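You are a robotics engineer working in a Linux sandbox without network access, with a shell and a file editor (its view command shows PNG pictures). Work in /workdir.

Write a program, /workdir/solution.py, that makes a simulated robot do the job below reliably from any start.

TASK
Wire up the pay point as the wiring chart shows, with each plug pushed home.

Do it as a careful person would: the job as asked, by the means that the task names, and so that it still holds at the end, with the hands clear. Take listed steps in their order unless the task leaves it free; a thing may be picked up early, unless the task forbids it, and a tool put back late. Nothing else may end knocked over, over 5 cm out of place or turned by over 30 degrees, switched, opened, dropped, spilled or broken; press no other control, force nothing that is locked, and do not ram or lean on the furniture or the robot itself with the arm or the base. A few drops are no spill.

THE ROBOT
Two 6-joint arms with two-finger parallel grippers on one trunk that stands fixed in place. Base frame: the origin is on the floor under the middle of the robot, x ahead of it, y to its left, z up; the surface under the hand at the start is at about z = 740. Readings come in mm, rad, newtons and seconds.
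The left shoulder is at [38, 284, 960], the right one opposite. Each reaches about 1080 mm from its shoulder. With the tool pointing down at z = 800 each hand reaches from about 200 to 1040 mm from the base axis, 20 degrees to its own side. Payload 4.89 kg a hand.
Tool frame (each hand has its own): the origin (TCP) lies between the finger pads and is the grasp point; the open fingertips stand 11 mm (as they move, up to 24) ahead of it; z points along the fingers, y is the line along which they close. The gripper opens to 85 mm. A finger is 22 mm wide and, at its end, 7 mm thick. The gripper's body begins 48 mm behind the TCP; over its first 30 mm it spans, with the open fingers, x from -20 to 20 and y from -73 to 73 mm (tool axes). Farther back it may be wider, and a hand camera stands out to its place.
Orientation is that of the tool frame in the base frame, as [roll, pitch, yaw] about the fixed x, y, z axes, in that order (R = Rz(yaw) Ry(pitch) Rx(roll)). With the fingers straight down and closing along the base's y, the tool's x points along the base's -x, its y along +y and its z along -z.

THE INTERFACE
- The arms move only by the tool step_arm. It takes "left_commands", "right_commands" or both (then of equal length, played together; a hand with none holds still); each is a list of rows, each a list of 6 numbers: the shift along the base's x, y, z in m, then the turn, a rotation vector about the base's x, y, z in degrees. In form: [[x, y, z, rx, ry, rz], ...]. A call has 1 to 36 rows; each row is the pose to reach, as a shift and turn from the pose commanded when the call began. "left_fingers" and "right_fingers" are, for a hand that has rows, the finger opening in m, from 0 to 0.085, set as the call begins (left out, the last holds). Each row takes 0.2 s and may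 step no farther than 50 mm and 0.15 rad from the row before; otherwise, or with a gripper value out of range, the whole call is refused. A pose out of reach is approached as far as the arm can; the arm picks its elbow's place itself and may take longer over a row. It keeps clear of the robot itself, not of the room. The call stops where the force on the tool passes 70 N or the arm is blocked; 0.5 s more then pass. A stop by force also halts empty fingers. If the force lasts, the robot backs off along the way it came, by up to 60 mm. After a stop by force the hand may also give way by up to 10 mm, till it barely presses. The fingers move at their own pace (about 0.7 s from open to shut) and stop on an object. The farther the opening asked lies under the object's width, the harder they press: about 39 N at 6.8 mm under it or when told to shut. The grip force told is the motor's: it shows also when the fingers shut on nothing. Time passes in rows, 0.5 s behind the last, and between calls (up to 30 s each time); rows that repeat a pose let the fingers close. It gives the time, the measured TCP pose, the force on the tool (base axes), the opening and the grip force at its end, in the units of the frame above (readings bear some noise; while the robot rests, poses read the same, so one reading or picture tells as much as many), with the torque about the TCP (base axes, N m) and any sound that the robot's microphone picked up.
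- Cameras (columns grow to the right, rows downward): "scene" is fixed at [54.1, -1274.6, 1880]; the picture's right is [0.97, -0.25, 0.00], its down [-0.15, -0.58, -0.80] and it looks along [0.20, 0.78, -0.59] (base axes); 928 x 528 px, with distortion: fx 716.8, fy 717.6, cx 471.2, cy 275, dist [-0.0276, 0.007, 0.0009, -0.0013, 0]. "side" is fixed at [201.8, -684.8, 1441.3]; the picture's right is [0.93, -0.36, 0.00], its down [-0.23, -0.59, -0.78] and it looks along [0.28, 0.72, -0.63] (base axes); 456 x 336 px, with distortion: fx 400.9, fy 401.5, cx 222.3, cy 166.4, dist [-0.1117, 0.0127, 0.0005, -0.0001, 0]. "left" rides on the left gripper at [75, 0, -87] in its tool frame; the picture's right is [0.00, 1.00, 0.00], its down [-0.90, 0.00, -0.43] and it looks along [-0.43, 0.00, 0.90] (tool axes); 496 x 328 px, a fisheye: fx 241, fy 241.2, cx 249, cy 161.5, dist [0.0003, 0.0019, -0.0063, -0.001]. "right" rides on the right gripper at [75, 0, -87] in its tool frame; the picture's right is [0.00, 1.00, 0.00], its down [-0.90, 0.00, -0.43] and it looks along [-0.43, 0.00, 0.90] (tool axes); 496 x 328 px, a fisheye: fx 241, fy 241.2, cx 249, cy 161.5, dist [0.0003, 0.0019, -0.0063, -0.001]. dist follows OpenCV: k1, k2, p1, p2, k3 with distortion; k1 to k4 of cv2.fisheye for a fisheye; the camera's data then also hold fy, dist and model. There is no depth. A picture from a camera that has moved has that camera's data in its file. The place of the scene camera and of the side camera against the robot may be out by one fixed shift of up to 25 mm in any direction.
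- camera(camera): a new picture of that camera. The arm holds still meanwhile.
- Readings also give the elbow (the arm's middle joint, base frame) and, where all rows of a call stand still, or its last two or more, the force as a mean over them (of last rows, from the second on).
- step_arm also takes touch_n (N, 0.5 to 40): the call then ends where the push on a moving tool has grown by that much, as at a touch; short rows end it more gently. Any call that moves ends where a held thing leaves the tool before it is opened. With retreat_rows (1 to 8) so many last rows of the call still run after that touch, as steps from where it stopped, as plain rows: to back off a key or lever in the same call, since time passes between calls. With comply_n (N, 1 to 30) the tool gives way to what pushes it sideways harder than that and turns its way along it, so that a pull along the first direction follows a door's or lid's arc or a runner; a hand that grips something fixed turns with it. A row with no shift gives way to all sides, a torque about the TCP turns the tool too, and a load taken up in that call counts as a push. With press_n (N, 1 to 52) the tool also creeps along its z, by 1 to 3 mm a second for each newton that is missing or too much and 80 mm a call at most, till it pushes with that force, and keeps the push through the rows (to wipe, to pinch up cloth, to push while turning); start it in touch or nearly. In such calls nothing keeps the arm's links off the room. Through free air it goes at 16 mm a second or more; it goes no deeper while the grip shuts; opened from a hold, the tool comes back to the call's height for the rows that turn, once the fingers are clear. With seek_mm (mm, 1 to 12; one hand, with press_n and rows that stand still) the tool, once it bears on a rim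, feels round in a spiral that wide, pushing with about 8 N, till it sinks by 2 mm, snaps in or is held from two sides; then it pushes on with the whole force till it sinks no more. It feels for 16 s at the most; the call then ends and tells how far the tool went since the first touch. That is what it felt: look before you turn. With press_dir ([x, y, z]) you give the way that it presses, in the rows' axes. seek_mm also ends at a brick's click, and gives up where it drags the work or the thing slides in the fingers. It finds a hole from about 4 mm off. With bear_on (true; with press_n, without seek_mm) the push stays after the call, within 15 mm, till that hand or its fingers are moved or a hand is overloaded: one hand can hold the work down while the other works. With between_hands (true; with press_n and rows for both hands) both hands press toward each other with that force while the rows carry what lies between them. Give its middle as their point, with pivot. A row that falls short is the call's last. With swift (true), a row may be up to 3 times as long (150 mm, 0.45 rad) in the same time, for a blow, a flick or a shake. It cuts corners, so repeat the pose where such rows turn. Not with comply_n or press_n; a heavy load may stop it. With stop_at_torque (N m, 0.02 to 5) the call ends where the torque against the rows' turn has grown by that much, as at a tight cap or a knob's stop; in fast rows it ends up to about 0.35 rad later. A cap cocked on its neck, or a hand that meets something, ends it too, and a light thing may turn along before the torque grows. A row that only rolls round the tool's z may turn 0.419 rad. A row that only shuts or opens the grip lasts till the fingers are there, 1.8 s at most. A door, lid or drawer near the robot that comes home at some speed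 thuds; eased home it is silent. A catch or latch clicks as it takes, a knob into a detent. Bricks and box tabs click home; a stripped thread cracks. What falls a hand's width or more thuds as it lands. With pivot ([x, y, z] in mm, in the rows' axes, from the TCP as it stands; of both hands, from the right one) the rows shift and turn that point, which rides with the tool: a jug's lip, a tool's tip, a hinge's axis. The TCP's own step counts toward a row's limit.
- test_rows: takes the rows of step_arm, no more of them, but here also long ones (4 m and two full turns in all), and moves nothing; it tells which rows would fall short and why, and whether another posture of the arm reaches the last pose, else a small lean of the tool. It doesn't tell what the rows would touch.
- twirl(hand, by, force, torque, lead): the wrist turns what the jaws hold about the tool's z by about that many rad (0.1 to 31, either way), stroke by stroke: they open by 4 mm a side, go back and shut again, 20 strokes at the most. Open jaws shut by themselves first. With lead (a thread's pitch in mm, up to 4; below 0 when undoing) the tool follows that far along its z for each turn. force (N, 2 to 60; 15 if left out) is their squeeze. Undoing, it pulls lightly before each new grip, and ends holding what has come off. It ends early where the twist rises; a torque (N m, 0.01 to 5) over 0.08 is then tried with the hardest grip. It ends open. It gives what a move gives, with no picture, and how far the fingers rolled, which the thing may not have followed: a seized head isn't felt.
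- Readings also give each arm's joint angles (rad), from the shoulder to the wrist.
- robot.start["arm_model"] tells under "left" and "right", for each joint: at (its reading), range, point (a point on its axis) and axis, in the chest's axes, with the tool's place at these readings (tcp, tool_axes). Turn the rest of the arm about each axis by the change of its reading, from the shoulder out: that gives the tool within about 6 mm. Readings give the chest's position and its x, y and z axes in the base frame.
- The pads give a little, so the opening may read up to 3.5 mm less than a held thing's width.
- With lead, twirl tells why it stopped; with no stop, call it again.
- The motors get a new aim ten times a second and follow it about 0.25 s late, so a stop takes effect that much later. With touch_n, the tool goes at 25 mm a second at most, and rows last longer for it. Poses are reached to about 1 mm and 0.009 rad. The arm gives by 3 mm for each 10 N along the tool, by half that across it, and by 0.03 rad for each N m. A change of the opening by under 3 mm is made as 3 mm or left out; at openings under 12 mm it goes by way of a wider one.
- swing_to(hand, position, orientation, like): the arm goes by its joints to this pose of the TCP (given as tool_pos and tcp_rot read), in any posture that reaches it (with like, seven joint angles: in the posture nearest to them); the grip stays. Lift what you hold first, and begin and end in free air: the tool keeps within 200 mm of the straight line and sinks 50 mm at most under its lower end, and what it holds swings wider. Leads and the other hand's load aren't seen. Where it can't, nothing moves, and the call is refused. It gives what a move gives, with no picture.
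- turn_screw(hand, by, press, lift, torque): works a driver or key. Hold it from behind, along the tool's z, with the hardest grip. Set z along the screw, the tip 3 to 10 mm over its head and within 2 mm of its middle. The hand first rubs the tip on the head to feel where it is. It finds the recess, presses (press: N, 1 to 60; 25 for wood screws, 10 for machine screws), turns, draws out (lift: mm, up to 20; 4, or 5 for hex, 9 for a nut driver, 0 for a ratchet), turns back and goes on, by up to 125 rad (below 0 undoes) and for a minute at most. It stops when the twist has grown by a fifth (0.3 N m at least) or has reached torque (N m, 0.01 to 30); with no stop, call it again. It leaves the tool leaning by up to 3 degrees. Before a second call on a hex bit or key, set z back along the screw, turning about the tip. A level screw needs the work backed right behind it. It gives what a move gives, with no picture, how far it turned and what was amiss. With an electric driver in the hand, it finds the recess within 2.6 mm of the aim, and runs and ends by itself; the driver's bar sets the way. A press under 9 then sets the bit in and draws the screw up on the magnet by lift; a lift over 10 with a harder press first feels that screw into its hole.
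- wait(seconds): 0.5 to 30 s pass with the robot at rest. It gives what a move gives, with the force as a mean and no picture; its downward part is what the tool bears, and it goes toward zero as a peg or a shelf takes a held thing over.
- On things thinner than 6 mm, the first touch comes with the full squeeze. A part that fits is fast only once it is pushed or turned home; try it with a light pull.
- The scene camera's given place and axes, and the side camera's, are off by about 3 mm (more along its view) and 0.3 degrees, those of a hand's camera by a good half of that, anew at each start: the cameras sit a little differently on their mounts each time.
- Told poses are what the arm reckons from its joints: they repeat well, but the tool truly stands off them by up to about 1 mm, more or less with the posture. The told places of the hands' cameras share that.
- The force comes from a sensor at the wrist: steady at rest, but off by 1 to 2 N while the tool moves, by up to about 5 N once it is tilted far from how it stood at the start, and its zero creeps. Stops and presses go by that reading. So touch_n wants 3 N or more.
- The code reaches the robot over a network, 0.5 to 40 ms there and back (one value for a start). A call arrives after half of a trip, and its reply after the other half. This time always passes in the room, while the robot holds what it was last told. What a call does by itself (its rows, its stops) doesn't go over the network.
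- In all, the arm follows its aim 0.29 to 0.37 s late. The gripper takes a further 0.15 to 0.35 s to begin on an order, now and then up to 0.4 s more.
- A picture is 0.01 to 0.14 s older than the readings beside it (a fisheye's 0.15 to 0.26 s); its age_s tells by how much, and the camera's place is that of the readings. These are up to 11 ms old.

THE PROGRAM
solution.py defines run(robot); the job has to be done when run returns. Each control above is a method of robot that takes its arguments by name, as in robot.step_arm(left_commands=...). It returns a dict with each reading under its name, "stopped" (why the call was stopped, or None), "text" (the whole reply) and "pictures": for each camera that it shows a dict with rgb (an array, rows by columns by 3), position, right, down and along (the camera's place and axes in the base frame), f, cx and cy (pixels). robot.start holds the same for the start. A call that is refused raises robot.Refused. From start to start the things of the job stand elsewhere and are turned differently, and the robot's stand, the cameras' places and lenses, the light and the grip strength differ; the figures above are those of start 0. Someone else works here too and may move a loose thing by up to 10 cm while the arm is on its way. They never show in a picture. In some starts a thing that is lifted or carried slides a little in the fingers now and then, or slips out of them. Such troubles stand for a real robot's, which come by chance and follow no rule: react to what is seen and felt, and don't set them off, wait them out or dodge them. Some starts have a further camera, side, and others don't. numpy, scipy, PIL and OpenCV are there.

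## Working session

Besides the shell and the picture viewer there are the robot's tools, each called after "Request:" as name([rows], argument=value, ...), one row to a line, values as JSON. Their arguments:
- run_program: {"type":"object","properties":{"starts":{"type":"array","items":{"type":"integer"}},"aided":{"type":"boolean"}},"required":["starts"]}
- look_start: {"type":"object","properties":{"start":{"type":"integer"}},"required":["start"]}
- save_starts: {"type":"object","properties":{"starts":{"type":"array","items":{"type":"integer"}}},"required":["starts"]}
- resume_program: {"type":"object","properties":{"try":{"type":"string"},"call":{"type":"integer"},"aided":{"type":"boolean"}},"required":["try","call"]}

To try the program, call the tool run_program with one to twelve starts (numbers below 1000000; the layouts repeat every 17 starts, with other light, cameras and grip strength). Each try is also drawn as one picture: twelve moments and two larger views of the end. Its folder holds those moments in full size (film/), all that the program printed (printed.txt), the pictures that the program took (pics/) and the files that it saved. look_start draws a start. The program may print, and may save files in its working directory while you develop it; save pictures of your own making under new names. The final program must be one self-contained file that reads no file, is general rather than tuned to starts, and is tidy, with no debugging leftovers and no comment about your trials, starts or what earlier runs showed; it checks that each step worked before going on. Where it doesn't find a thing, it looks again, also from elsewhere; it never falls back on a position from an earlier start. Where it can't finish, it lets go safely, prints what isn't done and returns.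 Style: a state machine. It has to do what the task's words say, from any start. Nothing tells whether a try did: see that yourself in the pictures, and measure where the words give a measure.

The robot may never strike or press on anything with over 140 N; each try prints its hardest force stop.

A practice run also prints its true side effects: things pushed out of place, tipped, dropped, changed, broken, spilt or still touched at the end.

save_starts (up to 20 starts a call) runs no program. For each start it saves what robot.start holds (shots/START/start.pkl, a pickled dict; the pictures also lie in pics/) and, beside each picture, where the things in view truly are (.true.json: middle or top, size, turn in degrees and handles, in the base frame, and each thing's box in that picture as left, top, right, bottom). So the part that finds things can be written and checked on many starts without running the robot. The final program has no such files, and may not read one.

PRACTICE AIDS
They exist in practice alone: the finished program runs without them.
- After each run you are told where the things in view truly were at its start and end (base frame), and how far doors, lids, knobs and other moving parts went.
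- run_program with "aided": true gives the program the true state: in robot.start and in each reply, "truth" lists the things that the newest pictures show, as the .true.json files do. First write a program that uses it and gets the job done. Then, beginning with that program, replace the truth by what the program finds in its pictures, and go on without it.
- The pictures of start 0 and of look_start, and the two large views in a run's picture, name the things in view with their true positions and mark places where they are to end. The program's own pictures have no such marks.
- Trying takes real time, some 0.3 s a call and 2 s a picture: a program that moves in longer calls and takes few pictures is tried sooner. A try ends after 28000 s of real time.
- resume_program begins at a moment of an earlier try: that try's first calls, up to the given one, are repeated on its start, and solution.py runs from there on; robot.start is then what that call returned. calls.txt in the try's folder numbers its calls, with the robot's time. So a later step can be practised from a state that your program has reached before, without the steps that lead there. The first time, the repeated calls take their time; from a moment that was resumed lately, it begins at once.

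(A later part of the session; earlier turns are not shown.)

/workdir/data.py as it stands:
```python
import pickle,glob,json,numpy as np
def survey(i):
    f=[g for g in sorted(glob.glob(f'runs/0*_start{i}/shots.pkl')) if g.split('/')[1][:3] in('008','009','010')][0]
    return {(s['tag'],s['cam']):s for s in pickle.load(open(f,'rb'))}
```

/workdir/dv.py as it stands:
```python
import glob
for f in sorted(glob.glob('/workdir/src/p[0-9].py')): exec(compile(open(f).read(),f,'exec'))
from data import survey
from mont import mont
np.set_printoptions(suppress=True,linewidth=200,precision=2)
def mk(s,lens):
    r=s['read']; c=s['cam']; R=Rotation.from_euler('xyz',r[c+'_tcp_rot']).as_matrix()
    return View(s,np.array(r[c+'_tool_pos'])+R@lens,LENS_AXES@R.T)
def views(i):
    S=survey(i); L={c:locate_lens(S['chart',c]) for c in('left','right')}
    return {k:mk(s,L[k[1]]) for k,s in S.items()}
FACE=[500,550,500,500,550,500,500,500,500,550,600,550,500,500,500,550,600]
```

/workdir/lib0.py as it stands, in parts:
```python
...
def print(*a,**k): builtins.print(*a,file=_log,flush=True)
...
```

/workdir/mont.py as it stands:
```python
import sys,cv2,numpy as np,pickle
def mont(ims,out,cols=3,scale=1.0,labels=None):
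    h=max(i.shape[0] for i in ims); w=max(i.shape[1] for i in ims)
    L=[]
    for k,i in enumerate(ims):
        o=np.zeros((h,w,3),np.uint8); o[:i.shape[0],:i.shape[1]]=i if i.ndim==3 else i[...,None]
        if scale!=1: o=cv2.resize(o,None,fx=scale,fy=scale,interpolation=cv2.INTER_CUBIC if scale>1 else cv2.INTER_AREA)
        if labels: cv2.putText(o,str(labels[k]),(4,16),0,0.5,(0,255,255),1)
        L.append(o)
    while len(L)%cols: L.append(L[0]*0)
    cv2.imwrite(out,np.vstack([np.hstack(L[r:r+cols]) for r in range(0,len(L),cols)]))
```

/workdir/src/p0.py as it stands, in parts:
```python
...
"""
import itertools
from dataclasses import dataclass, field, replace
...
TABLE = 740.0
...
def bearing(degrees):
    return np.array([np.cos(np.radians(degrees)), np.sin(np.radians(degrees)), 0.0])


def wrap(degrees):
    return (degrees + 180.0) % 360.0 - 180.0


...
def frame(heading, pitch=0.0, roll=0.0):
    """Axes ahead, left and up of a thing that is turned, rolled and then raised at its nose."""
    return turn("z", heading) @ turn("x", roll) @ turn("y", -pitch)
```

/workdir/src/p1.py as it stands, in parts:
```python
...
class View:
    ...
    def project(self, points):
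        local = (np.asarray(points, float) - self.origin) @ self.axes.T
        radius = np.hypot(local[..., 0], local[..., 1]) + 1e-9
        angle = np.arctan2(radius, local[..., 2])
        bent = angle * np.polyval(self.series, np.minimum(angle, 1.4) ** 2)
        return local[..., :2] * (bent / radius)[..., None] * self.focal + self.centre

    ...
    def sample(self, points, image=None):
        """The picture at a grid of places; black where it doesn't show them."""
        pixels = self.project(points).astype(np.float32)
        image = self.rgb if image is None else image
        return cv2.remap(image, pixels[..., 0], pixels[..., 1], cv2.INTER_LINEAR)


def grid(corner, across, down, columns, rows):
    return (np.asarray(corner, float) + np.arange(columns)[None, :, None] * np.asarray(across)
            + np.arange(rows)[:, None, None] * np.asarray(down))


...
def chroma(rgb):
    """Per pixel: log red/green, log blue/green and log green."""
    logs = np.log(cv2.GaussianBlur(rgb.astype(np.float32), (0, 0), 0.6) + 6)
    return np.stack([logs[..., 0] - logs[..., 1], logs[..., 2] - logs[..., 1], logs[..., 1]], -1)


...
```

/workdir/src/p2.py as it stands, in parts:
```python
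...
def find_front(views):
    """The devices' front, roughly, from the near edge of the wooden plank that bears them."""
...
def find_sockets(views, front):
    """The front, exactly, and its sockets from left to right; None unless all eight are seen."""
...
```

View /workdir/v/a.png

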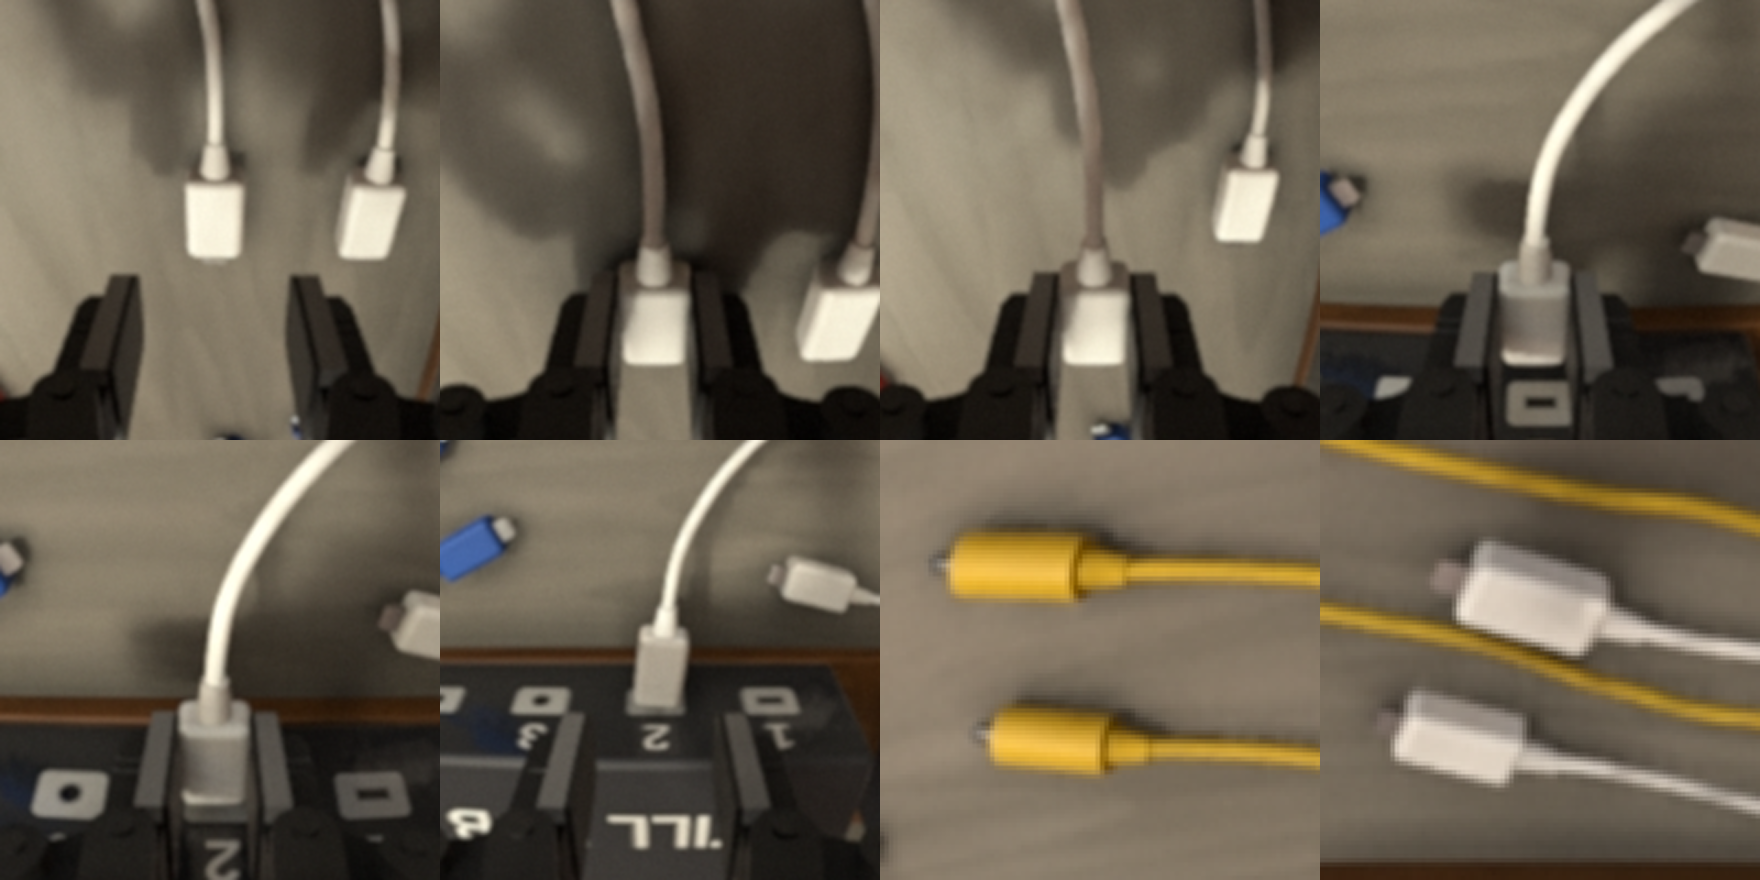

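```bash
cd /workdir && cat > src/p3.py <<'E'

# ---------------------------------------------------------------- plugs and cords

BOOT = 10.0
CORD_RADIUS = 2.0
MAP_STEP = 1.5
COLOURS = ("blue", "red", "yellow", "white")
TINTS = {"blue": (-0.48, 0.64), "red": (0.82, 0.0), "yellow": (0.13, -1.05)}


@dataclass(frozen=True, eq=False)
class Plug:
    colour: str
    shape: Shape
    centre: np.ndarray
    heading: float
    pitch: float = 0.0
    roll: float = 0.0
    score: float = 0.0

    @property
    def axes(self):
        return frame(self.heading, self.pitch, self.roll)

    def along(self, distance):
        return self.centre + distance * self.axes[:, 0]

    def ring(self, at, width, height, flat=False):
        if flat:
            left, up = np.array([[1, 1, -1, -1], [1, -1, -1, 1]])
        else:
            left, up = np.cos(np.arange(12) * np.pi / 6), np.sin(np.arange(12) * np.pi / 6)
        local = np.c_[np.full(len(left), at), left * width / 2, up * height / 2]
        return self.centre + local @ self.axes.T

    def body(self):
        shape = self.shape
        return np.vstack([self.ring(end * shape.length / 2, shape.width, shape.height, shape.flat)
                          for end in (1, -1)])

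    def boot(self):
        rear = -self.shape.length / 2
        return np.vstack([self.ring(rear, 8, 8), self.ring(rear - BOOT, 6, 6)])


def paint(view, front):
    """How much of each pixel has each lead's colour, and how much is bare table or lead."""
    rows, columns = view.rgb.shape[:2]
    rays = view.ray(np.dstack(np.meshgrid(np.arange(columns), np.arange(rows))))
    reach = (TABLE - view.origin[2]) / np.minimum(rays[..., 2], -1e-3)
    distance = front.distance(view.origin + rays * reach[..., None])
    tint = chroma(view.rgb)
    table = (distance > 12) & (distance < 290) & (reach < 650) & (view.rgb.max(2) > 40)
    tint -= np.median(tint[table] if table.any() else tint.reshape(-1, 3), 0)
    strength = np.linalg.norm(tint[..., :2], axis=2) + 1e-6
    amounts = {}
    for colour, pure in TINTS.items():
        amount = tint[..., :2] @ pure / np.dot(pure, pure)
        alike = amount * np.linalg.norm(pure) / strength
        amounts[colour] = np.clip(amount, 0, 1) * np.clip((alike - 0.78) / 0.12, 0, 1)
    size = int(np.clip(view.focal[0] * 34 / (view.origin[2] - TABLE), 15, 61)) | 1
    disc = cv2.getStructuringElement(cv2.MORPH_ELLIPSE, (size, size))
    light = np.exp(tint[..., 2])
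    ground = cv2.morphologyEx(cv2.medianBlur(light, 5), cv2.MORPH_OPEN, disc)
    amounts["white"] = (np.clip((light / ground - 1.15) / 0.6, 0, 1)
                        * np.clip((0.36 - strength) / 0.12, 0, 1))
    usable = (distance > 9) & (reach < 800) & ~own_fingers(view)
    return {colour: (amount * usable).astype(np.float32) for colour, amount in amounts.items()}, usable


def own_fingers(view):
    """The dark parts of a picture that hang together with its rim: gripper and lens barrel."""
    dark = cv2.GaussianBlur(view.rgb.max(2), (0, 0), 1) < 0.42 * np.percentile(view.rgb.max(2), 70)
    labels, _ = ndimage.label(dark)
    return np.isin(labels, labels[-1][labels[-1] > 0])


def plug_kernel(shape, heading):
    """Weights that tell a plug, with its cord behind it, from the table around it."""
    offsets = grid([39, 39, 0], -Y * MAP_STEP, -X * MAP_STEP, 53, 53)
    along, aside = offsets @ bearing(heading), np.abs(offsets @ bearing(heading + 90))
    end, side = np.abs(along) - shape.length / 2, aside - shape.width / 2
    core = (end < -1.5) & (side < -1.5)
    flanks = (end < 1) & (side > 4.5) & (side < 9)
    ends = (end > 5) & (end < 14) & (side < 3) & ((along > 0) | (aside > 6.5))
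    line = (end > 3) & (end < 22) & (aside < 2.5)
    parts = ((core, 1), (flanks, -0.6), (ends, -0.5),
             (line & (along < 0), 0.5), (line & (along > 0), -0.4))
    return sum(weight * part / part.sum() for part, weight in parts).astype(np.float32)


def spot_plugs(view, colour, shape, middle, depth, width):
    """Likely plugs of one colour in a window on the table, best first."""
    corner = np.r_[middle[0] + depth / 2, middle[1] + width / 2, TABLE + shape.height * 0.6]
    places = grid(corner, -Y * MAP_STEP, -X * MAP_STEP, int(width / MAP_STEP), int(depth / MAP_STEP))
    amount = view.sample(places, view.amounts[colour])
    thick = cv2.GaussianBlur(amount, (0, 0), 2.5) > 0.42
    if not thick.any():
        return []
    headings = np.arange(-180, 180, 10)
    scores = np.array([cv2.filter2D(amount, -1, plug_kernel(shape, heading),
                                    borderType=cv2.BORDER_CONSTANT) for heading in headings])
    best, found = scores.max(0) * thick, []
    while best.max() > 0.5 and len(found) < 6:
        at = np.unravel_index(best.argmax(), best.shape)
        plug = Plug(colour, shape, np.r_[places[at][:2], TABLE + shape.height / 2],
                    float(headings[scores[:, at[0], at[1]].argmax()]), score=float(best[at]))
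        found.append(plug)
        local = np.abs((places - plug.centre) @ plug.axes)
        best[(local[..., 0] < shape.length * 0.8) & (local[..., 1] < shape.width * 0.8)] = 0
    return found


def cover(outline, pixels):
    """How much of each pixel lies within the convex hull of the outline's points."""
    hull = outline[cv2.convexHull(outline.astype(np.float32), returnPoints=False)[:, 0]]
    sides = np.roll(hull, -1, 0) - hull
    normals = np.c_[sides[:, 1], -sides[:, 0]] / (np.linalg.norm(sides, axis=1)[:, None] + 1e-9)
    outside = (pixels @ normals.T - (hull * normals).sum(1)).max(1)
    return 0.5 - 0.5 * np.tanh(outside / 1.5)


def draw_plug(view, plug, pixels):
    body = plug.body()
    shown = np.maximum(cover(view.project(body), pixels), cover(view.project(plug.boot()), pixels))
    if plug.colour == "white" and plug.shape.flat:
        top = cover(view.project(body[np.argsort(body[:, 2])[4:]]), pixels)
        return 0.6 * shown + 0.4 * top
    return shown


def fit_plug(views, plug):
    """The plug's pose that matches its outline in the views; its score is the share matched."""
    windows = []
    for view in views:
        outline = view.project(np.vstack([plug.body(), plug.boot()]))
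        margin = 5 * view.focal[0] / np.linalg.norm(plug.centre - view.origin)
        near = np.zeros(view.usable.shape, np.uint8)
        cv2.fillConvexPoly(near, cv2.convexHull(outline.round().astype(np.int32)), 1)
        near = cv2.distanceTransform(1 - near, cv2.DIST_L2, 3) < margin
        others = sum(amount for colour, amount in view.amounts.items()
                     if colour not in (plug.colour, "white"))
        rows, columns = np.nonzero(near & view.usable & (others < 0.3))
        if len(rows) > 50:
            windows.append((view, np.c_[columns, rows], view.amounts[plug.colour][rows, columns]))
    if not windows:
        return replace(plug, score=0.0)
    resting = TABLE + plug.shape.height / 2
    stiffness = np.array([1.0, 0.15, 0.08]) * (1 if len(windows) > 1 else 20)
    lying = np.array([resting, 0, 0] if len(windows) > 1 else [plug.centre[2], plug.pitch, plug.roll])

    def posed(values):
        return replace(plug, centre=values[:3], heading=values[3], pitch=values[4], roll=values[5])

    def misfit(values):
        errors = [draw_plug(view, posed(values), pixels) - seen for view, pixels, seen in windows]
        return np.concatenate(errors + [0.3 * stiffness * (values[[2, 4, 5]] - lying)])

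    start = np.r_[plug.centre, plug.heading, plug.pitch, plug.roll]
    change = least_squares(lambda step: misfit(start + step), np.zeros(6), x_scale=[1, 1, 1, 4, 4, 8],
                           diff_step=None, loss="soft_l1", f_scale=0.4, ftol=1e-4, max_nfev=25).x
    fitted = posed(start + change)
    pairs = [(draw_plug(view, fitted, pixels), seen) for view, pixels, seen in windows]
    score = sum(np.minimum(*pair).sum() for pair in pairs) / sum(np.maximum(*pair).sum() for pair in pairs)
    return replace(fitted, score=float(score))

E
cat >> dv.py <<'E'
SHAPE=dict(blue=FLAT,white=FLAT,red=ROUND,yellow=ROUND)
def errs(p,truth):
    T=[t for t in truth if t['name']==p.colour+' plug']
    if not T: return np.full(5,99.)
    mid=p.along((p.shape.nose-BOOT)/2); t=min(T,key=lambda t:np.linalg.norm(t['centre']-mid))
    d=(mid-t['centre'])@frame(p.heading); return np.r_[d,(p.heading-t['yaw'])%180-90,wrap(p.heading-t['yaw']-90)]
def setup(i):
    V=views(i); f=find_front([V['top','left'],V['top','right']]); FV=[v for k,v in V.items() if k[0].startswith('front')]
    f,S=find_sockets(FV,f)
    for v in V.values(): v.amounts,v.usable=paint(v,f)
    return V,f,S
def showamt(v):
    a=v.amounts; im=np.stack([a['blue']+a['white'],a['yellow']+a['white'],a['red']+a['yellow']+a['white']],-1); im[~v.usable]=.2
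    return (np.clip(im,0,1)*255).astype('u1')
E
cat > t1.py <<'E'
from dv import *
import time
ims=[]
for i in range(17):
    V,f,S=setup(i); T=survey(i); tr=T['top','left']['truth']+T['top','right']['truth']; t=time.time()
    out=[]
    for c in COLOURS:
        P=[p for h in('left','right') for p in spot_plugs(V['top',h],c,SHAPE[c],np.array([f.point[0]-170,0]),380,1100)]
        P.sort(key=lambda p:-p.score); K=[]
        for p in P:
            if all(np.linalg.norm(p.centre-k.centre)>12 for k in K): K.append(p)
        out.append(c[0]+' '+' '.join('%.2f(%.0f,%.0f)'%(p.score,np.linalg.norm(errs(p,tr)[:2]),errs(p,tr)[4]) for p in K))
    print(i,' | '.join(out),round(time.time()-t,1))
    if i in(1,13,15):
        for k in(('top','left'),('front','left')): ims+=[V[k].rgb[...,::-1],showamt(V[k])]
mont(ims,'v/a.png',4,1)
E
python t1.py
```

```text
0 b 1.28(3,-6) 1.26(1,-6) 0.91(18,-166) 0.87(19,-166) | r 1.37(4,1) 1.37(4,1) 1.01(21,171) 0.98(21,-169) 0.67(48,171) 0.67(248,-179) | y 1.22(1,0) 1.21(1,0) 0.94(22,-170) 0.89(24,-170) | w 1.40(2,-2) 1.37(3,-2) 0.94(19,168) 0.94(20,168) 0.82(265,28) 0.76(461,-32) 0.73(438,148) 0.70(201,18) 2.2
1 b 1.33(0,-2) 1.29(1,-2) 0.92(20,-172) 0.90(21,168) 0.60(197,8) 0.53(138,-2) | r 1.09(3,4) 0.95(5,4) 0.84(17,164) 0.84(21,-166) 0.66(109,174) 0.64(53,-6) 0.57(349,64) | y 1.22(4,-3) 1.21(3,-3) 0.87(21,167) 0.86(22,-173) | w 1.42(1,2) 1.40(1,2) 1.29(446,-8) 1.18(426,172) 0.99(17,172) 0.96(17,172) 0.95(265,-128) 0.85(265,52) 2.3
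2 b 1.32(2,-2) 1.27(3,-2) 0.94(19,168) 0.92(17,168) | r 1.29(2,1) 1.22(1,1) 0.88(24,171) 0.82(25,171) | y 1.26(2,-2) 1.26(2,-2) 0.90(23,-172) 0.89(22,168) | w 1.38(3,8) 1.34(4,-2) 0.91(19,168) 0.91(20,168) 0.82(187,28) 0.76(450,-22) 0.74(421,148) 2.2
3 b 1.31(4,1) 1.30(4,3) 0.95(17,161) 0.93(17,-167) 0.65(227,-169) 0.60(262,171) | r 1.35(5,-2) 1.31(6,3) 0.99(19,173) 0.98(20,168) 0.71(203,-177) 0.66(262,-172) | y 1.24(1,0) 1.22(1,0) 0.89(24,170) 0.87(26,170) | w 1.47(3,2) 1.44(4,2) 0.97(19,172) 0.96(232,22) 0.94(18,172) 0.79(45,-168) 0.75(299,2) 0.68(233,2) 2.2
4 b 1.29(2,-1) 1.23(4,-1) 0.86(21,-171) 0.85(19,-171) | r 1.27(3,0) 1.25(2,0) 0.91(24,170) 0.88(25,-170) 0.58(380,80) 0.58(371,-100) | y 1.22(2,2) 1.16(3,2) 0.90(195,-8) 0.87(18,-168) 0.87(20,-168) | w 1.32(3,3) 1.31(362,-17) 1.31(4,3) 1.30(340,163) 1.17(225,-137) 1.13(218,43) 0.93(17,173) 0.90(16,173) 0.71(214,163) 2.1
5 b 1.26(4,1) 1.25(5,4) 0.92(17,-166) 0.92(18,-169) | r 1.35(2,-4) 1.31(3,2) 0.95(23,-174) 0.92(22,172) 0.62(89,176) 0.60(49,172) 0.56(118,-4) | y 1.23(3,-3) 1.20(2,-3) 0.89(22,167) 0.88(22,167) | w 1.44(2,0) 1.41(3,0) 0.92(21,170) 0.90(19,170) 0.82(228,-10) 0.75(394,150) 0.73(414,-30) 0.64(37,-160) 0.59(14,30) 2.1
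6 b 1.30(3,-1) 1.28(4,-1) 0.93(16,169) 0.91(17,169) | r 1.27(3,-4) 1.27(3,6) 0.96(21,-174) 0.90(22,166) | y 1.31(2,1) 1.29(2,1) 0.90(20,-169) 0.88(21,171) 0.53(274,-149) | w 1.40(3,-1) 1.35(4,-1) 0.94(19,169) 0.90(17,-171) 0.89(304,149) 0.87(337,-21) 0.83(237,29) 0.61(473,-171) 2.1
7 b 1.31(2,4) 1.27(2,4) 0.89(20,-166) 0.89(18,-166) 0.55(12,-26) | r 1.34(0,-2) 1.33(0,-2) 0.94(25,168) 0.90(25,-172) 0.76(51,178) 0.73(102,158) 0.59(142,-2) 0.51(71,178) | y 1.29(3,3) 1.28(2,3) 0.92(22,-167) 0.90(23,173) 0.89(271,-57) 0.81(280,113) | w 1.43(3,6) 1.42(3,6) 1.00(17,166) 0.97(16,166) 0.82(291,56) 0.80(378,-4) 0.78(354,176) 0.72(42,-174) 2.1
8 b 1.30(2,-5) 1.29(2,-5) 0.91(19,165) 0.90(19,165) | r 1.35(4,-1) 1.33(2,-1) 1.03(22,-171) 1.03(21,-171) 0.70(234,149) 0.66(204,159) | y 1.29(3,2) 1.26(3,2) 0.92(23,172) 0.90(22,-168) | w 1.37(8,4) 1.33(7,4) 1.01(13,174) 0.92(14,174) 0.86(190,44) 0.82(670,34) 0.75(497,174) 0.74(530,4) 2.2
9 b 1.22(5,1) 1.19(4,1) 0.82(19,-169) 0.82(20,-169) | r 1.29(3,-1) 1.28(2,-1) 0.93(24,169) 0.92(25,-171) 0.63(307,79) 0.62(296,-101) | y 1.28(5,0) 1.26(5,0) 0.94(20,170) 0.92(20,170) | w 1.32(356,18) 1.31(333,-172) 1.28(7,-2) 1.27(5,-2) 1.07(196,48) 1.00(201,-122) 0.93(14,168) 0.87(16,168) 0.61(208,-2) 2.2
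10 b 1.26(0,0) 1.21(1,0) 0.85(21,-170) 0.83(21,-170) | r 1.31(2,0) 1.27(1,0) 0.89(24,-170) 0.88(24,-170) 0.57(50,-180) 0.57(49,-180) | y 1.23(1,5) 1.22(2,5) 0.89(21,-175) 0.88(23,175) | w 1.37(2,5) 1.33(217,-15) 1.27(205,165) 1.27(3,5) 1.07(320,-135) 0.93(294,35) 0.87(20,-165) 0.65(136,5) 0.61(162,-165) 2.2
11 b 1.31(2,1) 1.28(2,1) 0.88(21,171) 0.86(20,-169) | r 1.33(2,2) 1.31(2,2) 0.97(24,172) 0.97(23,172) 0.60(228,112) 0.59(220,-68) | y 1.21(3,4) 1.21(1,4) 0.90(22,174) 0.88(22,-166) 0.60(266,-166) | w 1.40(5,4) 1.35(2,4) 1.31(293,-6) 1.31(276,174) 1.24(220,-166) 1.11(257,-126) 1.01(234,34) 0.98(240,54) 0.93(16,164) 0.76(245,-156) 2.2
12 b 1.31(3,4) 1.30(3,4) 0.91(18,-166) 0.90(18,-166) 0.62(45,174) | r 1.36(4,3) 1.35(5,3) 1.00(20,-167) 0.98(21,-167) 0.70(45,-177) | y 1.03(3,-1) 0.96(2,3) 0.95(11,153) 0.83(17,-161) 0.74(23,173) | w 1.41(1,2) 1.33(3,5) 1.20(468,-5) 0.96(443,-35) 0.94(419,155) 0.94(372,-145) 0.91(21,172) 0.90(199,25) 0.85(22,-165) 0.63(562,5) 2.2
13 b 1.33(2,-1) 1.29(0,-3) 0.89(23,-171) 0.89(20,167) | r 1.34(3,5) 1.33(3,6) 0.96(23,-175) 0.93(25,176) 0.69(180,175) 0.64(125,-5) | y 1.25(4,-2) 1.24(5,-2) 0.93(21,168) 0.91(22,168) | w 1.42(2,2) 1.41(5,2) 1.31(187,-158) 1.01(421,32) 0.96(198,12) 0.96(16,172) 0.93(315,-178) 0.92(354,2) 0.91(15,172) 0.88(401,-148) 2.2
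14 b 1.31(2,-4) 1.28(0,-3) 0.94(20,166) 0.89(20,167) | r 1.35(3,2) 1.32(3,2) 0.97(23,172) 0.95(23,172) 0.66(74,2) 0.58(110,-178) | y 1.22(2,-3) 1.20(3,-3) 0.90(21,177) 0.87(23,177) | w 1.43(2,3) 1.40(2,3) 0.97(424,-57) 0.93(404,123) 0.92(22,163) 0.91(19,-167) 0.84(444,-7) 0.82(403,-177) 0.79(225,3) 0.60(84,-177) 2.1
15 b 1.30(2,-3) 1.30(2,-3) 0.95(21,167) 0.94(21,167) | r 1.33(1,179) 1.30(2,-174) 1.00(24,-4) 0.99(146,19) 0.98(119,-171) 0.97(24,-11) 0.63(54,9) | y 1.18(2,5) 1.14(1,5) 0.84(23,-165) 0.84(22,175) | w 1.42(3,6) 1.40(1,6) 1.29(358,-54) 1.22(336,136) 1.16(227,-174) 1.09(218,6) 1.04(224,-144) 0.92(18,-164) 0.89(22,166) 2.2
16 b 1.25(2,-6) 1.20(1,-6) 0.87(20,164) 0.86(21,164) 0.58(13,-136) | r 1.31(3,-5) 1.30(3,-5) 0.98(22,-175) 0.95(22,165) 0.55(171,175) 0.54(249,105) | y 1.23(2,7) 1.21(3,7) 0.92(19,167) 0.92(20,167) | w 1.40(4,3) 1.39(410,73) 1.37(77,173) 1.35(4,3) 1.30(366,173) 1.22(104,63) 1.20(394,-107) 1.14(58,-7) 1.09(84,-117) 0.99(349,-7) 2.2
```

View /workdir/v/a.png

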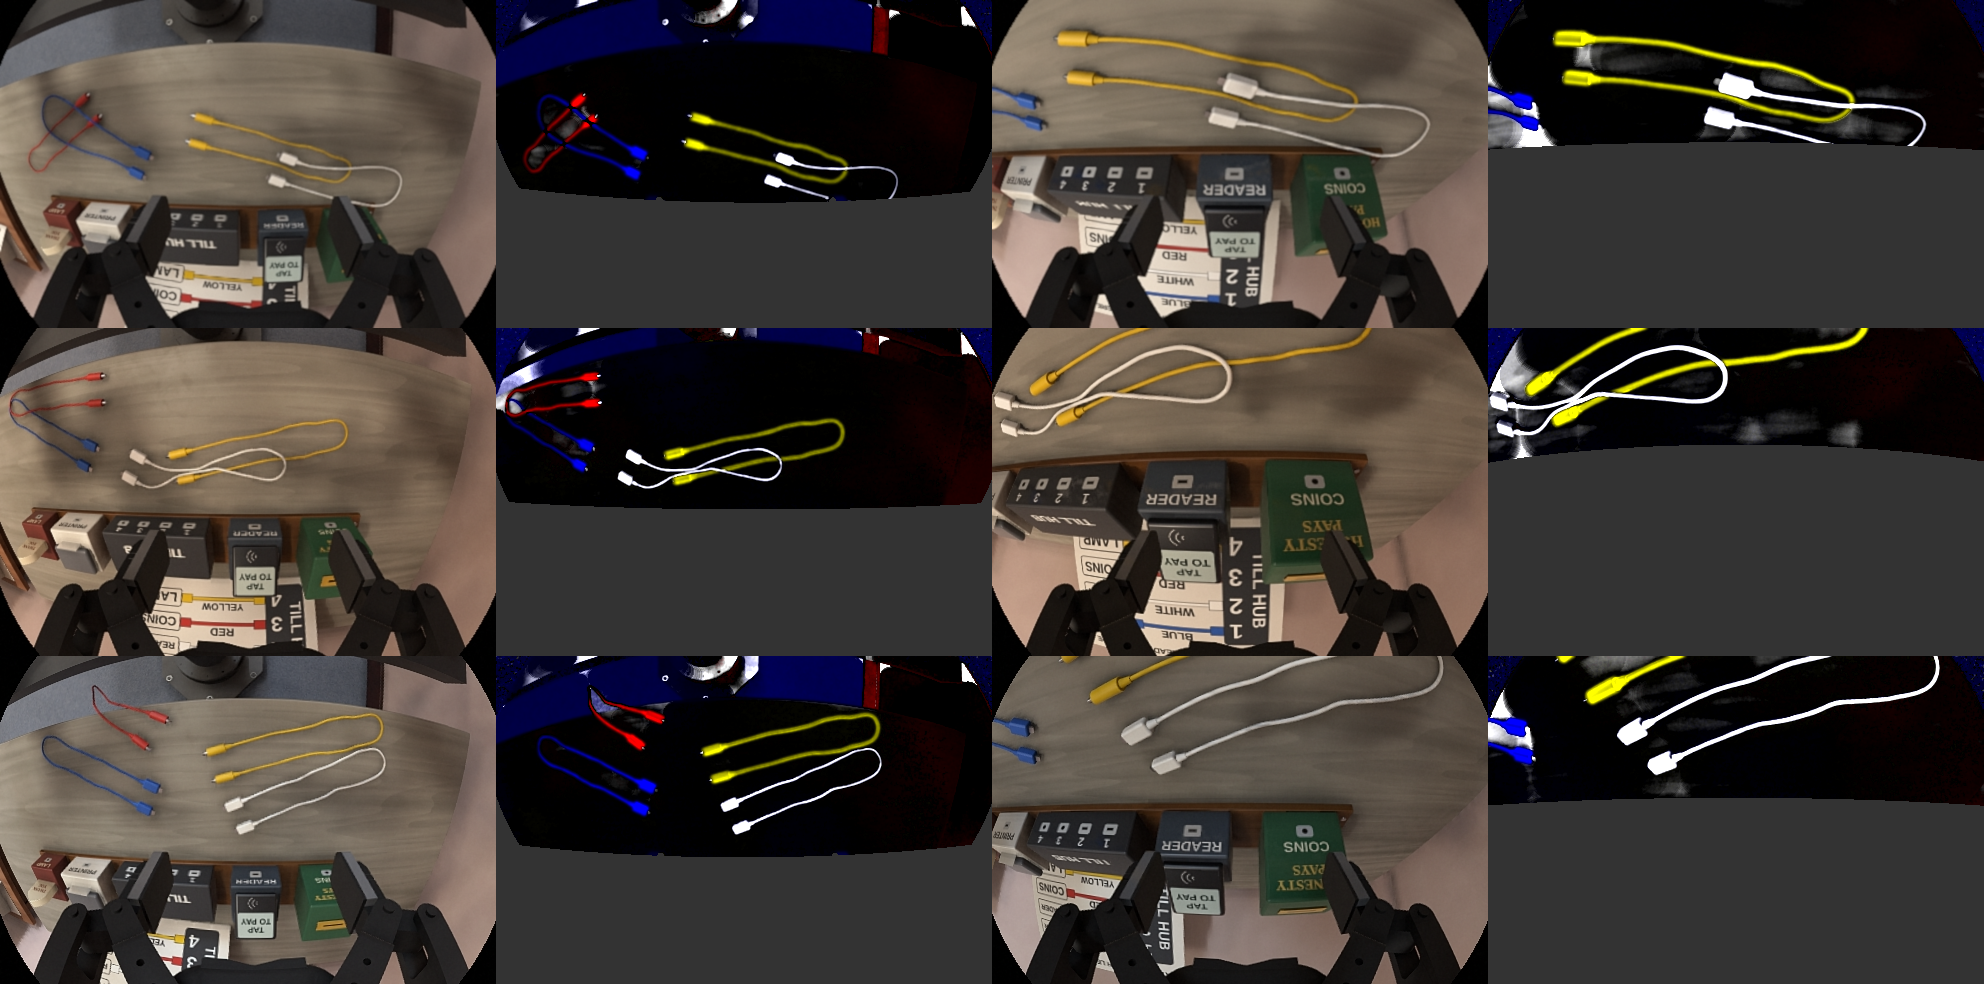

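```bash
cd /workdir && python - <<'E'
s=open('src/p3.py').read()
a=s.index('def paint('); b=s.index('def plug_kernel')
s=s[:a]+'''class TableView(View):
    """A view of the table before the devices, with how much of each lead's colour each pixel has."""

    def __init__(self, view, front):
        vars(self).update(vars(view))
        rows, columns = self.rgb.shape[:2]
        rays = self.ray(np.dstack(np.meshgrid(np.arange(columns), np.arange(rows))))
        reach = (TABLE - self.origin[2]) / np.minimum(rays[..., 2], -1e-3)
        distance = front.distance(self.origin + rays * reach[..., None])
        self.usable = (distance > 9) & (reach < 800) & ~self.own_gripper()
        middle = self.usable & (distance < 290) & (reach < 650)
        tint = chroma(self.rgb)
        tint -= np.median(tint[middle] if middle.any() else tint.reshape(-1, 3), 0)
        strength = np.linalg.norm(tint[..., :2], axis=2) + 1e-6
        size = int(np.clip(self.focal[0] * 60 / (self.origin[2] - TABLE), 25, 91)) | 1
        plain = self.usable & (strength < 0.2) & (tint[..., 2] > -1.1)
        on_table = ndimage.uniform_filter(plain * 1.0, size) > 0.35 * ndimage.uniform_filter(
            self.usable * 1.0, size)
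        nearest = ndimage.distance_transform_edt(~plain, return_distances=False, return_indices=True)
        levels = np.clip(tint[..., 2][tuple(nearest)] * 80 + 128, 0, 255).astype(np.uint8)
        ground = (cv2.medianBlur(levels, size) - 128.0) / 80
        self.amounts = {"white": np.clip((np.exp(tint[..., 2] - ground) - 1.12) / 0.8, 0, 3)
                        * np.clip((0.4 - strength) / 0.12, 0, 1) * on_table}
        for colour, pure in TINTS.items():
            amount = np.maximum(tint[..., :2] @ pure, 0) / np.dot(pure, pure)
            alike = amount * np.linalg.norm(pure) / strength
            self.amounts[colour] = amount * np.clip((alike - 0.78) / 0.12, 0, 1)
        self.amounts["blue"] *= on_table | (self.amounts["blue"] > 0.7)
        self.amounts = {colour: (amount * self.usable).astype(np.float32)
                        for colour, amount in self.amounts.items()}
        self.table = (on_table & self.usable).astype(np.float32)

    def own_gripper(self):
        """The dark parts of the picture that hang together with its lower rim."""
        light = cv2.GaussianBlur(self.rgb.max(2), (0, 0), 1)
        dark = light < 0.36 * np.percentile(light, 70)
        labels, _ = ndimage.label(dark)
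        return ndimage.binary_dilation(np.isin(labels, labels[-1][dark[-1]]), iterations=2)


def table_patch(middle, depth, width, height):
    corner = np.r_[middle[0] + depth / 2, middle[1] + width / 2, TABLE + height]
    return grid(corner, -Y * MAP_STEP, -X * MAP_STEP, int(width / MAP_STEP), int(depth / MAP_STEP))


'''+s[b:]
s=s.replace('def plug_kernel(','@functools.cache\ndef plug_kernel(')
a=s.index('def spot_plugs('); b=s.index('def cover(')
s=s[:a]+'''def spot_plugs(view, colour, shape, middle, depth, width):
    """Likely plugs of one colour in a window on the table, best first."""
    places = table_patch(middle, depth, width, shape.height * 0.6)
    amount = np.minimum(view.sample(places, view.amounts[colour]), 1)
    thick = np.nonzero(cv2.GaussianBlur(amount, (0, 0), 2.5) > 0.42)
    headings = np.arange(-180, 180, 10)
    kernels = np.array([plug_kernel(shape, heading).ravel() for heading in headings])
    windows = np.lib.stride_tricks.sliding_window_view(np.pad(amount, 26), (53, 53))[thick]
    scores = windows.reshape(-1, kernels.shape[1]) @ kernels.T
    places, best, found = places[thick], scores.max(1), []
    while best.max(initial=0) > 0.55 and len(found) < 5:
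        at = best.argmax()
        plug = Plug(colour, shape, np.r_[places[at, :2], TABLE + shape.height / 2],
                    float(headings[scores[at].argmax()]), score=float(best[at]))
        found.append(plug)
        local = np.abs((places - plug.centre) @ plug.axes)
        best[(local[:, 0] < shape.length + 3) & (local[:, 1] < shape.width * 0.8)] = 0
    return found


'''+s[b:]
s=s.replace('''            windows.append((view, np.c_[columns, rows], view.amounts[plug.colour][rows, columns]))
''','''            seen = view.amounts[plug.colour][rows, columns]
            seen = np.minimum(seen / max(np.percentile(seen, 85), 0.5), 1)
            windows.append((view, np.c_[columns, rows], seen))
''')
open('src/p3.py','w').write(s)
s=open('src/p0.py').read().replace('import itertools','import functools\nimport itertools'); open('src/p0.py','w').write(s)
s=open('dv.py').read().replace("    for v in V.values(): v.amounts,v.usable=paint(v,f)\n","    V={k:TableView(v,f) for k,v in V.items() if k[0]!='chart'}\n"); open('dv.py','w').write(s)
s=open('t1.py').read().replace("' '.join('%.2f(%.0f,%.0f)'%(p.score,np.linalg.norm(errs(p,tr)[:2]),errs(p,tr)[4]) for p in K)","' '.join('%.2f'%p.score+('' if np.linalg.norm(errs(p,tr)[:2])<9 else '(%.0f)'%np.linalg.norm(errs(p,tr)[:2])) for p in K[:3])").replace('(1,13,15)','(1,16)')
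open('t1.py','w').write(s)
E
python t1.py
```

```text
0 b 1.28 1.26 | r 1.38 1.38 0.82(30) | y 1.22 1.22 | w 1.32 1.26 1.08(269) 0.1
1 b 1.33 1.30 0.74(29) | r 1.09 0.95 0.66(109) | y 1.23 1.22 | w 1.33 1.31 0.1
2 b 1.32 1.27 0.75(27) | r 1.30 1.23 | y 1.27 1.26 | w 1.20 1.15 1.07(534) 0.1
3 b 1.32 1.30 0.79(26) | r 1.36 1.32 0.83(29) | y 1.25 1.22 | w 1.43(232) 1.38 1.24 0.1
4 b 1.29 1.23 | r 1.27 1.26 0.72(34) | y 1.22 1.16 0.91(195) | w 1.15 1.13 0.1
5 b 1.27 1.25 0.74(25) | r 1.36 1.31 0.79(32) | y 1.24 1.21 | w 1.33 1.21 0.92(230) 0.1
6 b 1.30 1.28 0.73(27) | r 1.27 1.27 | y 1.32 1.29 | w 1.28 1.20(244) 1.09 0.1
7 b 1.31 1.27 0.72(30) | r 1.35 1.33 0.83(36) | y 1.31 1.29 0.91(271) | w 1.32 1.30 1.06(299) 0.1
8 b 1.31 1.29 | r 1.36 1.34 0.88(30) | y 1.30 1.27 | w 1.17 1.16 1.07(189) 0.1
9 b 1.22 1.19 | r 1.30 1.29 0.79(33) | y 1.29 1.26 | w 1.12 1.09 0.1
10 b 1.26 1.21 | r 1.32 1.28 0.78(32) | y 1.23 1.22 | w 1.27 1.17 0.1
11 b 1.31 1.29 | r 1.34 1.32 0.69(32) | y 1.22 1.21 0.60(266) | w 1.23 1.19 0.1
12 b 1.32 1.30 0.73(28) | r 1.37 1.35 0.83(29) | y 1.04 0.96 0.83(17) | w 1.33 1.23(206) 1.18 0.1
13 b 1.34 1.29 | r 1.34 1.33 0.79(32) | y 1.25 1.25 0.76(29) | w 1.31 1.25 1.06(304) 0.1
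14 b 1.31 1.28 0.73(29) | r 1.35 1.32 0.69(32) | y 1.23 1.20 | w 1.33 1.28(229) 1.24 0.1
15 b 1.31 1.30 0.73(30) | r 1.34 1.30 0.99(146) | y 1.18 1.14 | w 1.34 1.32 0.61(48) 0.1
16 b 1.25 1.20 0.58(13) | r 1.32 1.30 0.82(31) | y 1.23 1.21 | w 1.30 1.21 0.1
```

View /workdir/v/a.png

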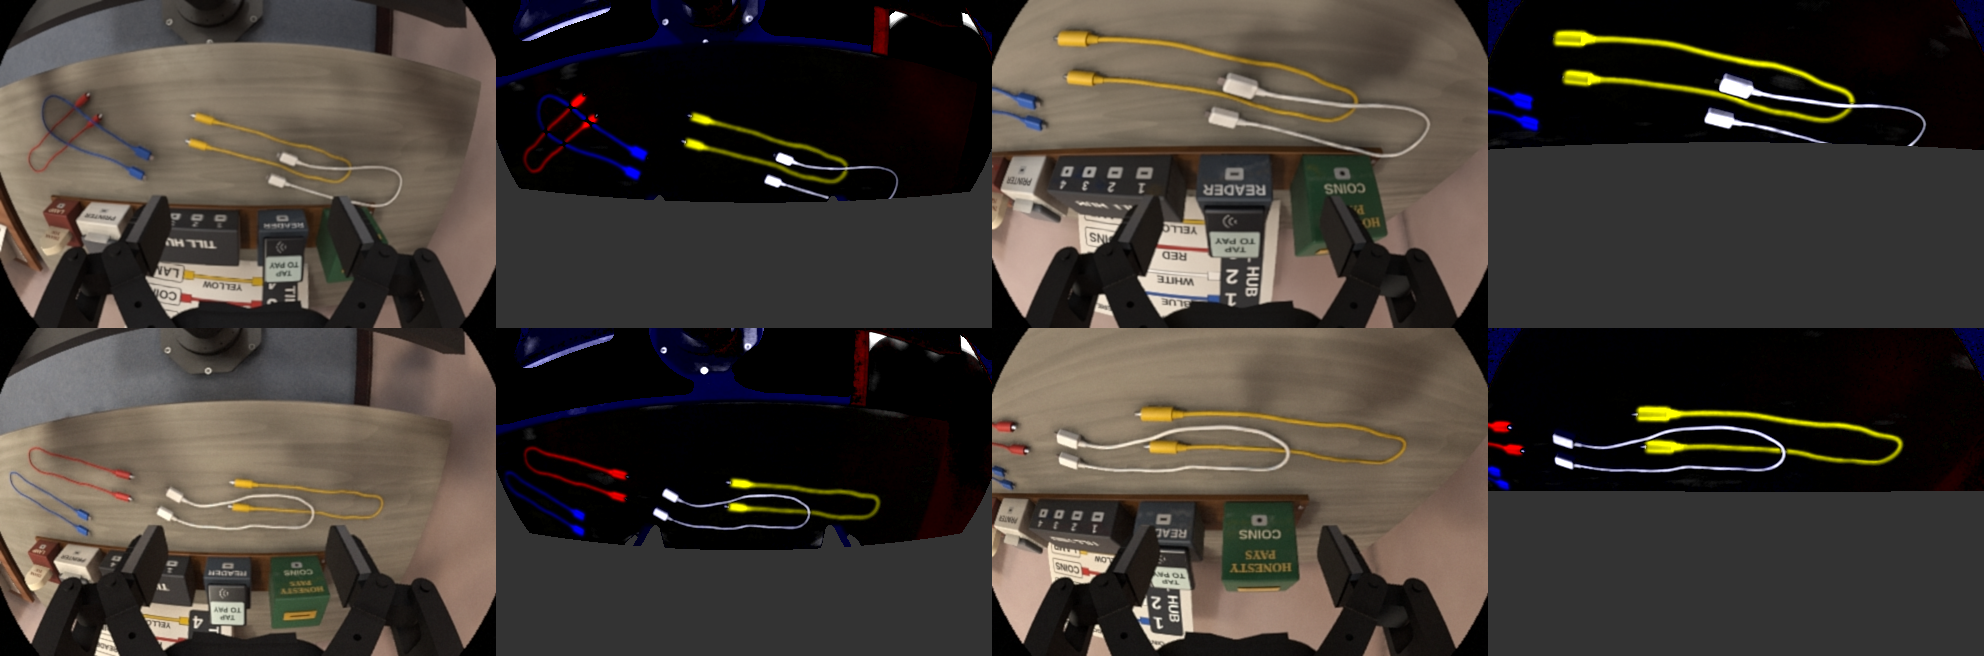

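```bash
cd /workdir && ls runs; for d in runs/005* runs/006* runs/007*; do echo $d; cut -c1-260 $d/log.txt | tail -24; done | tail -48
```

```text
002_start0
003_start0
004_start0
005_start0
006_start0
007_start0
008_start0
008_start1
008_start2
009_start10
009_start11
009_start12
009_start13
009_start14
009_start3
009_start4
009_start5
009_start6
009_start7
009_start8
009_start9
010_start15
010_start16
011_start2
[1.5, 0, 0] [471.8, 22.0, 804.2] [ -0.1 -14.5  -0.1] F [-8.5, -0.6, -2.0] w 17.3  [([477.0, 22.0, 783.0], -90.0, 88)]
[1.5, 0, 0] [472.2, 22.0, 804.2] [ -0.1 -14.4  -0.1] F [-11.5, -0.3, -0.6] w 17.3  [([478.0, 22.0, 783.0], -90.0, 88)]
[1.5, 0, 0] [472.5, 22.0, 804.1] [ -0.  -14.3  -0. ] F [-15.0, 1.0, 1.8] w 17.3  [([478.0, 22.0, 783.0], -90.0, 88)]
[1.5, 0, 0] [473.8, 22.0, 804.3] [ -0.  -14.3  -0. ] F [-15.8, 1.4, 1.6] w 17.3  [([479.0, 22.0, 783.0], -90.0, 88)]
[1.5, 0, 0] [474.0, 22.0, 804.5] [ -0.  -14.   -0.1] F [-22.1, 0.9, 3.0] w 16.7  [([479.0, 22.0, 783.0], -90.0, 87)]
[1.5, 0, 0] [477.2, 21.9, 804.2] [ -0.  -14.2  -0.1] F [-14.6, 1.1, 1.2] w 16.7 heard: snap [([483.0, 22.0, 783.0], -90.0, 88)]
[1.5, 0, 0] [477.7, 21.8, 804.2] [ -0.1 -14.1   0.1] F [-18.9, -0.2, 0.2] w 16.7  [([483.0, 22.0, 783.0], -90.0, 88)]
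[1.5, 0, 0] [477.3, 21.6, 804.1] [ -0.  -14.    0.1] F [-21.8, 0.7, 0.5] w 16.7  [([483.0, 22.0, 783.0], -90.0, 87)]
[1.5, 0, 0] [477.3, 21.6, 804.1] [ -0.1 -13.9   0.1] F [-28.5, 0.4, 3.7] w 16.7  [([483.0, 22.0, 783.0], -90.0, 87)]
[-1.5, 0, 0] [477.3, 21.6, 804.0] [  0. -14.  -0.] F [-22.4, 1.2, 2.8] w 16.7  [([483.0, 22.0, 783.0], -90.0, 87)]
[-1.5, 0, 0] [477.3, 21.6, 804.0] [ -0.1 -14.1  -0. ] F [-19.2, 0.1, 0.0] w 16.7  [([483.0, 22.0, 783.0], -90.0, 88)]
[-1.5, 0, 0] [477.2, 21.6, 803.9] [  0.  -14.3   0. ] F [-12.9, 0.8, -1.1] w 16.7  [([483.0, 22.0, 783.0], -90.0, 88)]
[-1.5, 0, 0] [477.2, 21.6, 803.9] [ -0.1 -14.4   0. ] F [-10.0, 0.0, -1.6] w 16.7  [([483.0, 22.0, 783.0], -90.0, 88)]
[-1.5, 0, 0] [477.1, 21.7, 803.8] [ -0.2 -14.6  -0.1] F [-7.4, -0.9, -2.3] w 16.7  [([483.0, 22.0, 783.0], -90.0, 88)]
[-1.5, 0, 0] [477.0, 21.6, 803.7] [ -0.1 -14.9   0. ] F [-1.6, 0.0, -4.2] w 16.7  [([483.0, 22.0, 783.0], -90.0, 88)]
[-1.5, 0, 0] [476.9, 21.7, 803.6] [ -0.2 -15.   -0. ] F [1.4, -0.8, -4.2] w 16.7  [([483.0, 22.0, 783.0], -90.0, 88)]
[-1.5, 0, 0] [477.3, 22.0, 803.7] [ -0.3 -15.3  -0.1] F [7.7, -2.7, -5.6] w 16.7  [([483.0, 22.0, 782.0], -90.0, 89)]
[-1.5, 0, 0] [477.2, 21.9, 803.7] [ -0.2 -15.5   0.1] F [11.3, -1.0, -5.8] w 16.7  [([483.0, 22.0, 782.0], -90.0, 89)]
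[-1.5, 0, 0] [477.2, 21.9, 803.6] [ -0.3 -15.6   0. ] F [13.9, -1.6, -6.4] w 16.7  [([483.0, 22.0, 782.0], -90.0, 89)]
[-1.5, 0, 0] [473.1, 21.7, 803.8] [ -0.2 -15.4   0.1] F [7.8, -1.0, -5.1] w 16.7  [([479.0, 22.0, 783.0], -90.0, 89)]
[-1.5, 0, 0] [468.4, 22.0, 804.5] [ -0.1 -15.   -0. ] F [-0.8, 0.1, -1.2] w 16.7 heard: pop [([474.0, 22.0, 783.0], -90.0, 88)]
[-1.5, 0, 0] [467.6, 22.2, 804.6] [ -0.1 -15.   -0. ] F [-0.9, 0.6, -1.3] w 16.7  [([473.0, 22.0, 783.0], -90.0, 88)]
[-1.5, 0, 0] [465.4, 21.7, 804.6] [ -0.1 -15.   -0. ] F [-0.6, 0.1, -1.2] w 16.7  [([471.0, 22.0, 783.0], -90.0, 88)]
runs/007_start0
[0, 0, 0] [473.1, 22.6, 805.0] [  0.5 -13.5  -1.2] F [-2.1, -0.6, -0.7] w 16.7 the left tool went since the first touch: [2.0, -2 [([478.0, 23.0, 784.0], -91.0, 86)]
the left tool went since the first touch: [2.0, -2.2, -0.1] / stopped in row 5 (left hand): it sank and bears again, or is held from two sides; the commanded pose is now the measured one 97.7
STOPPED step_arm stopped in row 8 (left hand): the force on the tool changed by as much as was asked; the commanded pose now lies on the row's line, as far along as the tool got
[16, 0, 0] [477.9, 22.2, 805.0] [  0.3 -12.8  -1.2] F [-0.5, 0.2, -2.0] w 16.7 heard: snap / stopped in row 8 (left hand): the fo [([483.0, 23.0, 784.0], -91.0, 85)]
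[0, 0, 0] [477.7, 22.4, 804.8] [  0.  -13.2  -1.4] F [-1.8, -2.3, -1.8] w 16.7  [([483.0, 23.0, 783.0], -91.0, 86)]
[-25, 0, 0] [453.3, 23.3, 804.9] [  0.2 -13.3  -1.2] F [-0.9, 0.1, -1.3] w 16.7 heard: pop [([458.0, 24.0, 783.0], -91.0, 86)]
== off (-2, -2) {'press_n': 9, 'pivot': [29, 0, -21]}
STOPPED step_arm stopped in row 4 (left hand): the force on the tool changed by as much as was asked; the commanded pose now lies on the row's line, as far along as the tool got
[12, 0, 0] [471.2, 19.8, 801.5] [ -0.1 -15.2  -0. ] F [-1.5, 0.1, -0.9] w 16.7 stopped in row 4 (left hand): the force on the too [([477.0, 20.0, 780.0], -90.0, 88)]
[0, 0, 0] [473.1, 22.5, 803.5] [ -1. -15.  -0.] F [-10.7, -5.6, 3.1] w 16.7 the left tool went since the first touch: [1.9, 2. [([479.0, 22.0, 782.0], -90.0, 89)]
the left tool went since the first touch: [1.9, 2.5, 1.3] 123.9
STOPPED step_arm stopped in row 8 (left hand): the force on the tool changed by as much as was asked; the commanded pose now lies on the row's line, as far along as the tool got
[16, 0, 0] [478.1, 22.3, 803.6] [ -0.8 -14.1  -0. ] F [-6.2, -0.6, 1.7] w 16.7 heard: snap / stopped in row 8 (left hand): the fo [([483.0, 22.0, 782.0], -90.0, 89)]
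[0, 0, 0] [477.8, 22.2, 803.1] [ -0.8 -15.3   0.2] F [-4.2, -5.5, 1.8] w 16.7  [([483.0, 22.0, 782.0], -90.0, 90)]
[-25, 0, 0] [453.9, 24.2, 801.6] [ -0.5 -15.2   0.4] F [-0.3, -0.4, -1.0] w 16.7 heard: pop [([459.0, 24.0, 780.0], -90.0, 90)]
== off (-1.5, 2) {'press_n': 5}
STOPPED step_arm stopped in row 4 (left hand): the force on the tool changed by as much as was asked; the commanded pose now lies on the row's line, as far along as the tool got
[12, 0, 0] [471.4, 21.0, 805.9] [  0.  -14.9  -0.2] F [-1.8, -0.3, -1.2] w 16.7 stopped in row 4 (left hand): the force on the too [([477.0, 21.0, 785.0], -90.0, 90)]
[0, 0, 0] [471.5, 21.2, 802.7] [  3.7 -15.3   0.5] F [-8.5, -0.4, 9.5] w 16.7 the left tool went since the first touch: [0.3, 0. [([477.0, 23.0, 782.0], -89.0, 90)]
the left tool went since the first touch: [0.3, 0.5, -3.2] 150.3
STOPPED step_arm stopped in row 8 (left hand): the force on the tool changed by as much as was asked; the commanded pose now lies on the row's line, as far along as the tool got
[16, 0, 0] [474.7, 20.3, 803.0] [  3.6 -13.7   0.3] F [-3.7, 0.6, -1.8] w 16.7 stopped in row 8 (left hand): the force on the too [([479.0, 22.0, 782.0], -89.0, 90)]
[0, 0, 0] [474.7, 20.3, 803.0] [  3.5 -13.8   0.2] F [-2.2, 0.3, -1.5] w 16.7  [([479.0, 22.0, 782.0], -89.0, 90)]
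[-25, 0, 0] [450.4, 20.5, 803.0] [  3.5 -13.9   0.2] F [-0.2, -0.5, -1.4] w 16.7  [([455.0, 22.0, 782.0], -89.0, 90)]cut: runs/005_start0/log.txt: No such file or directory
```

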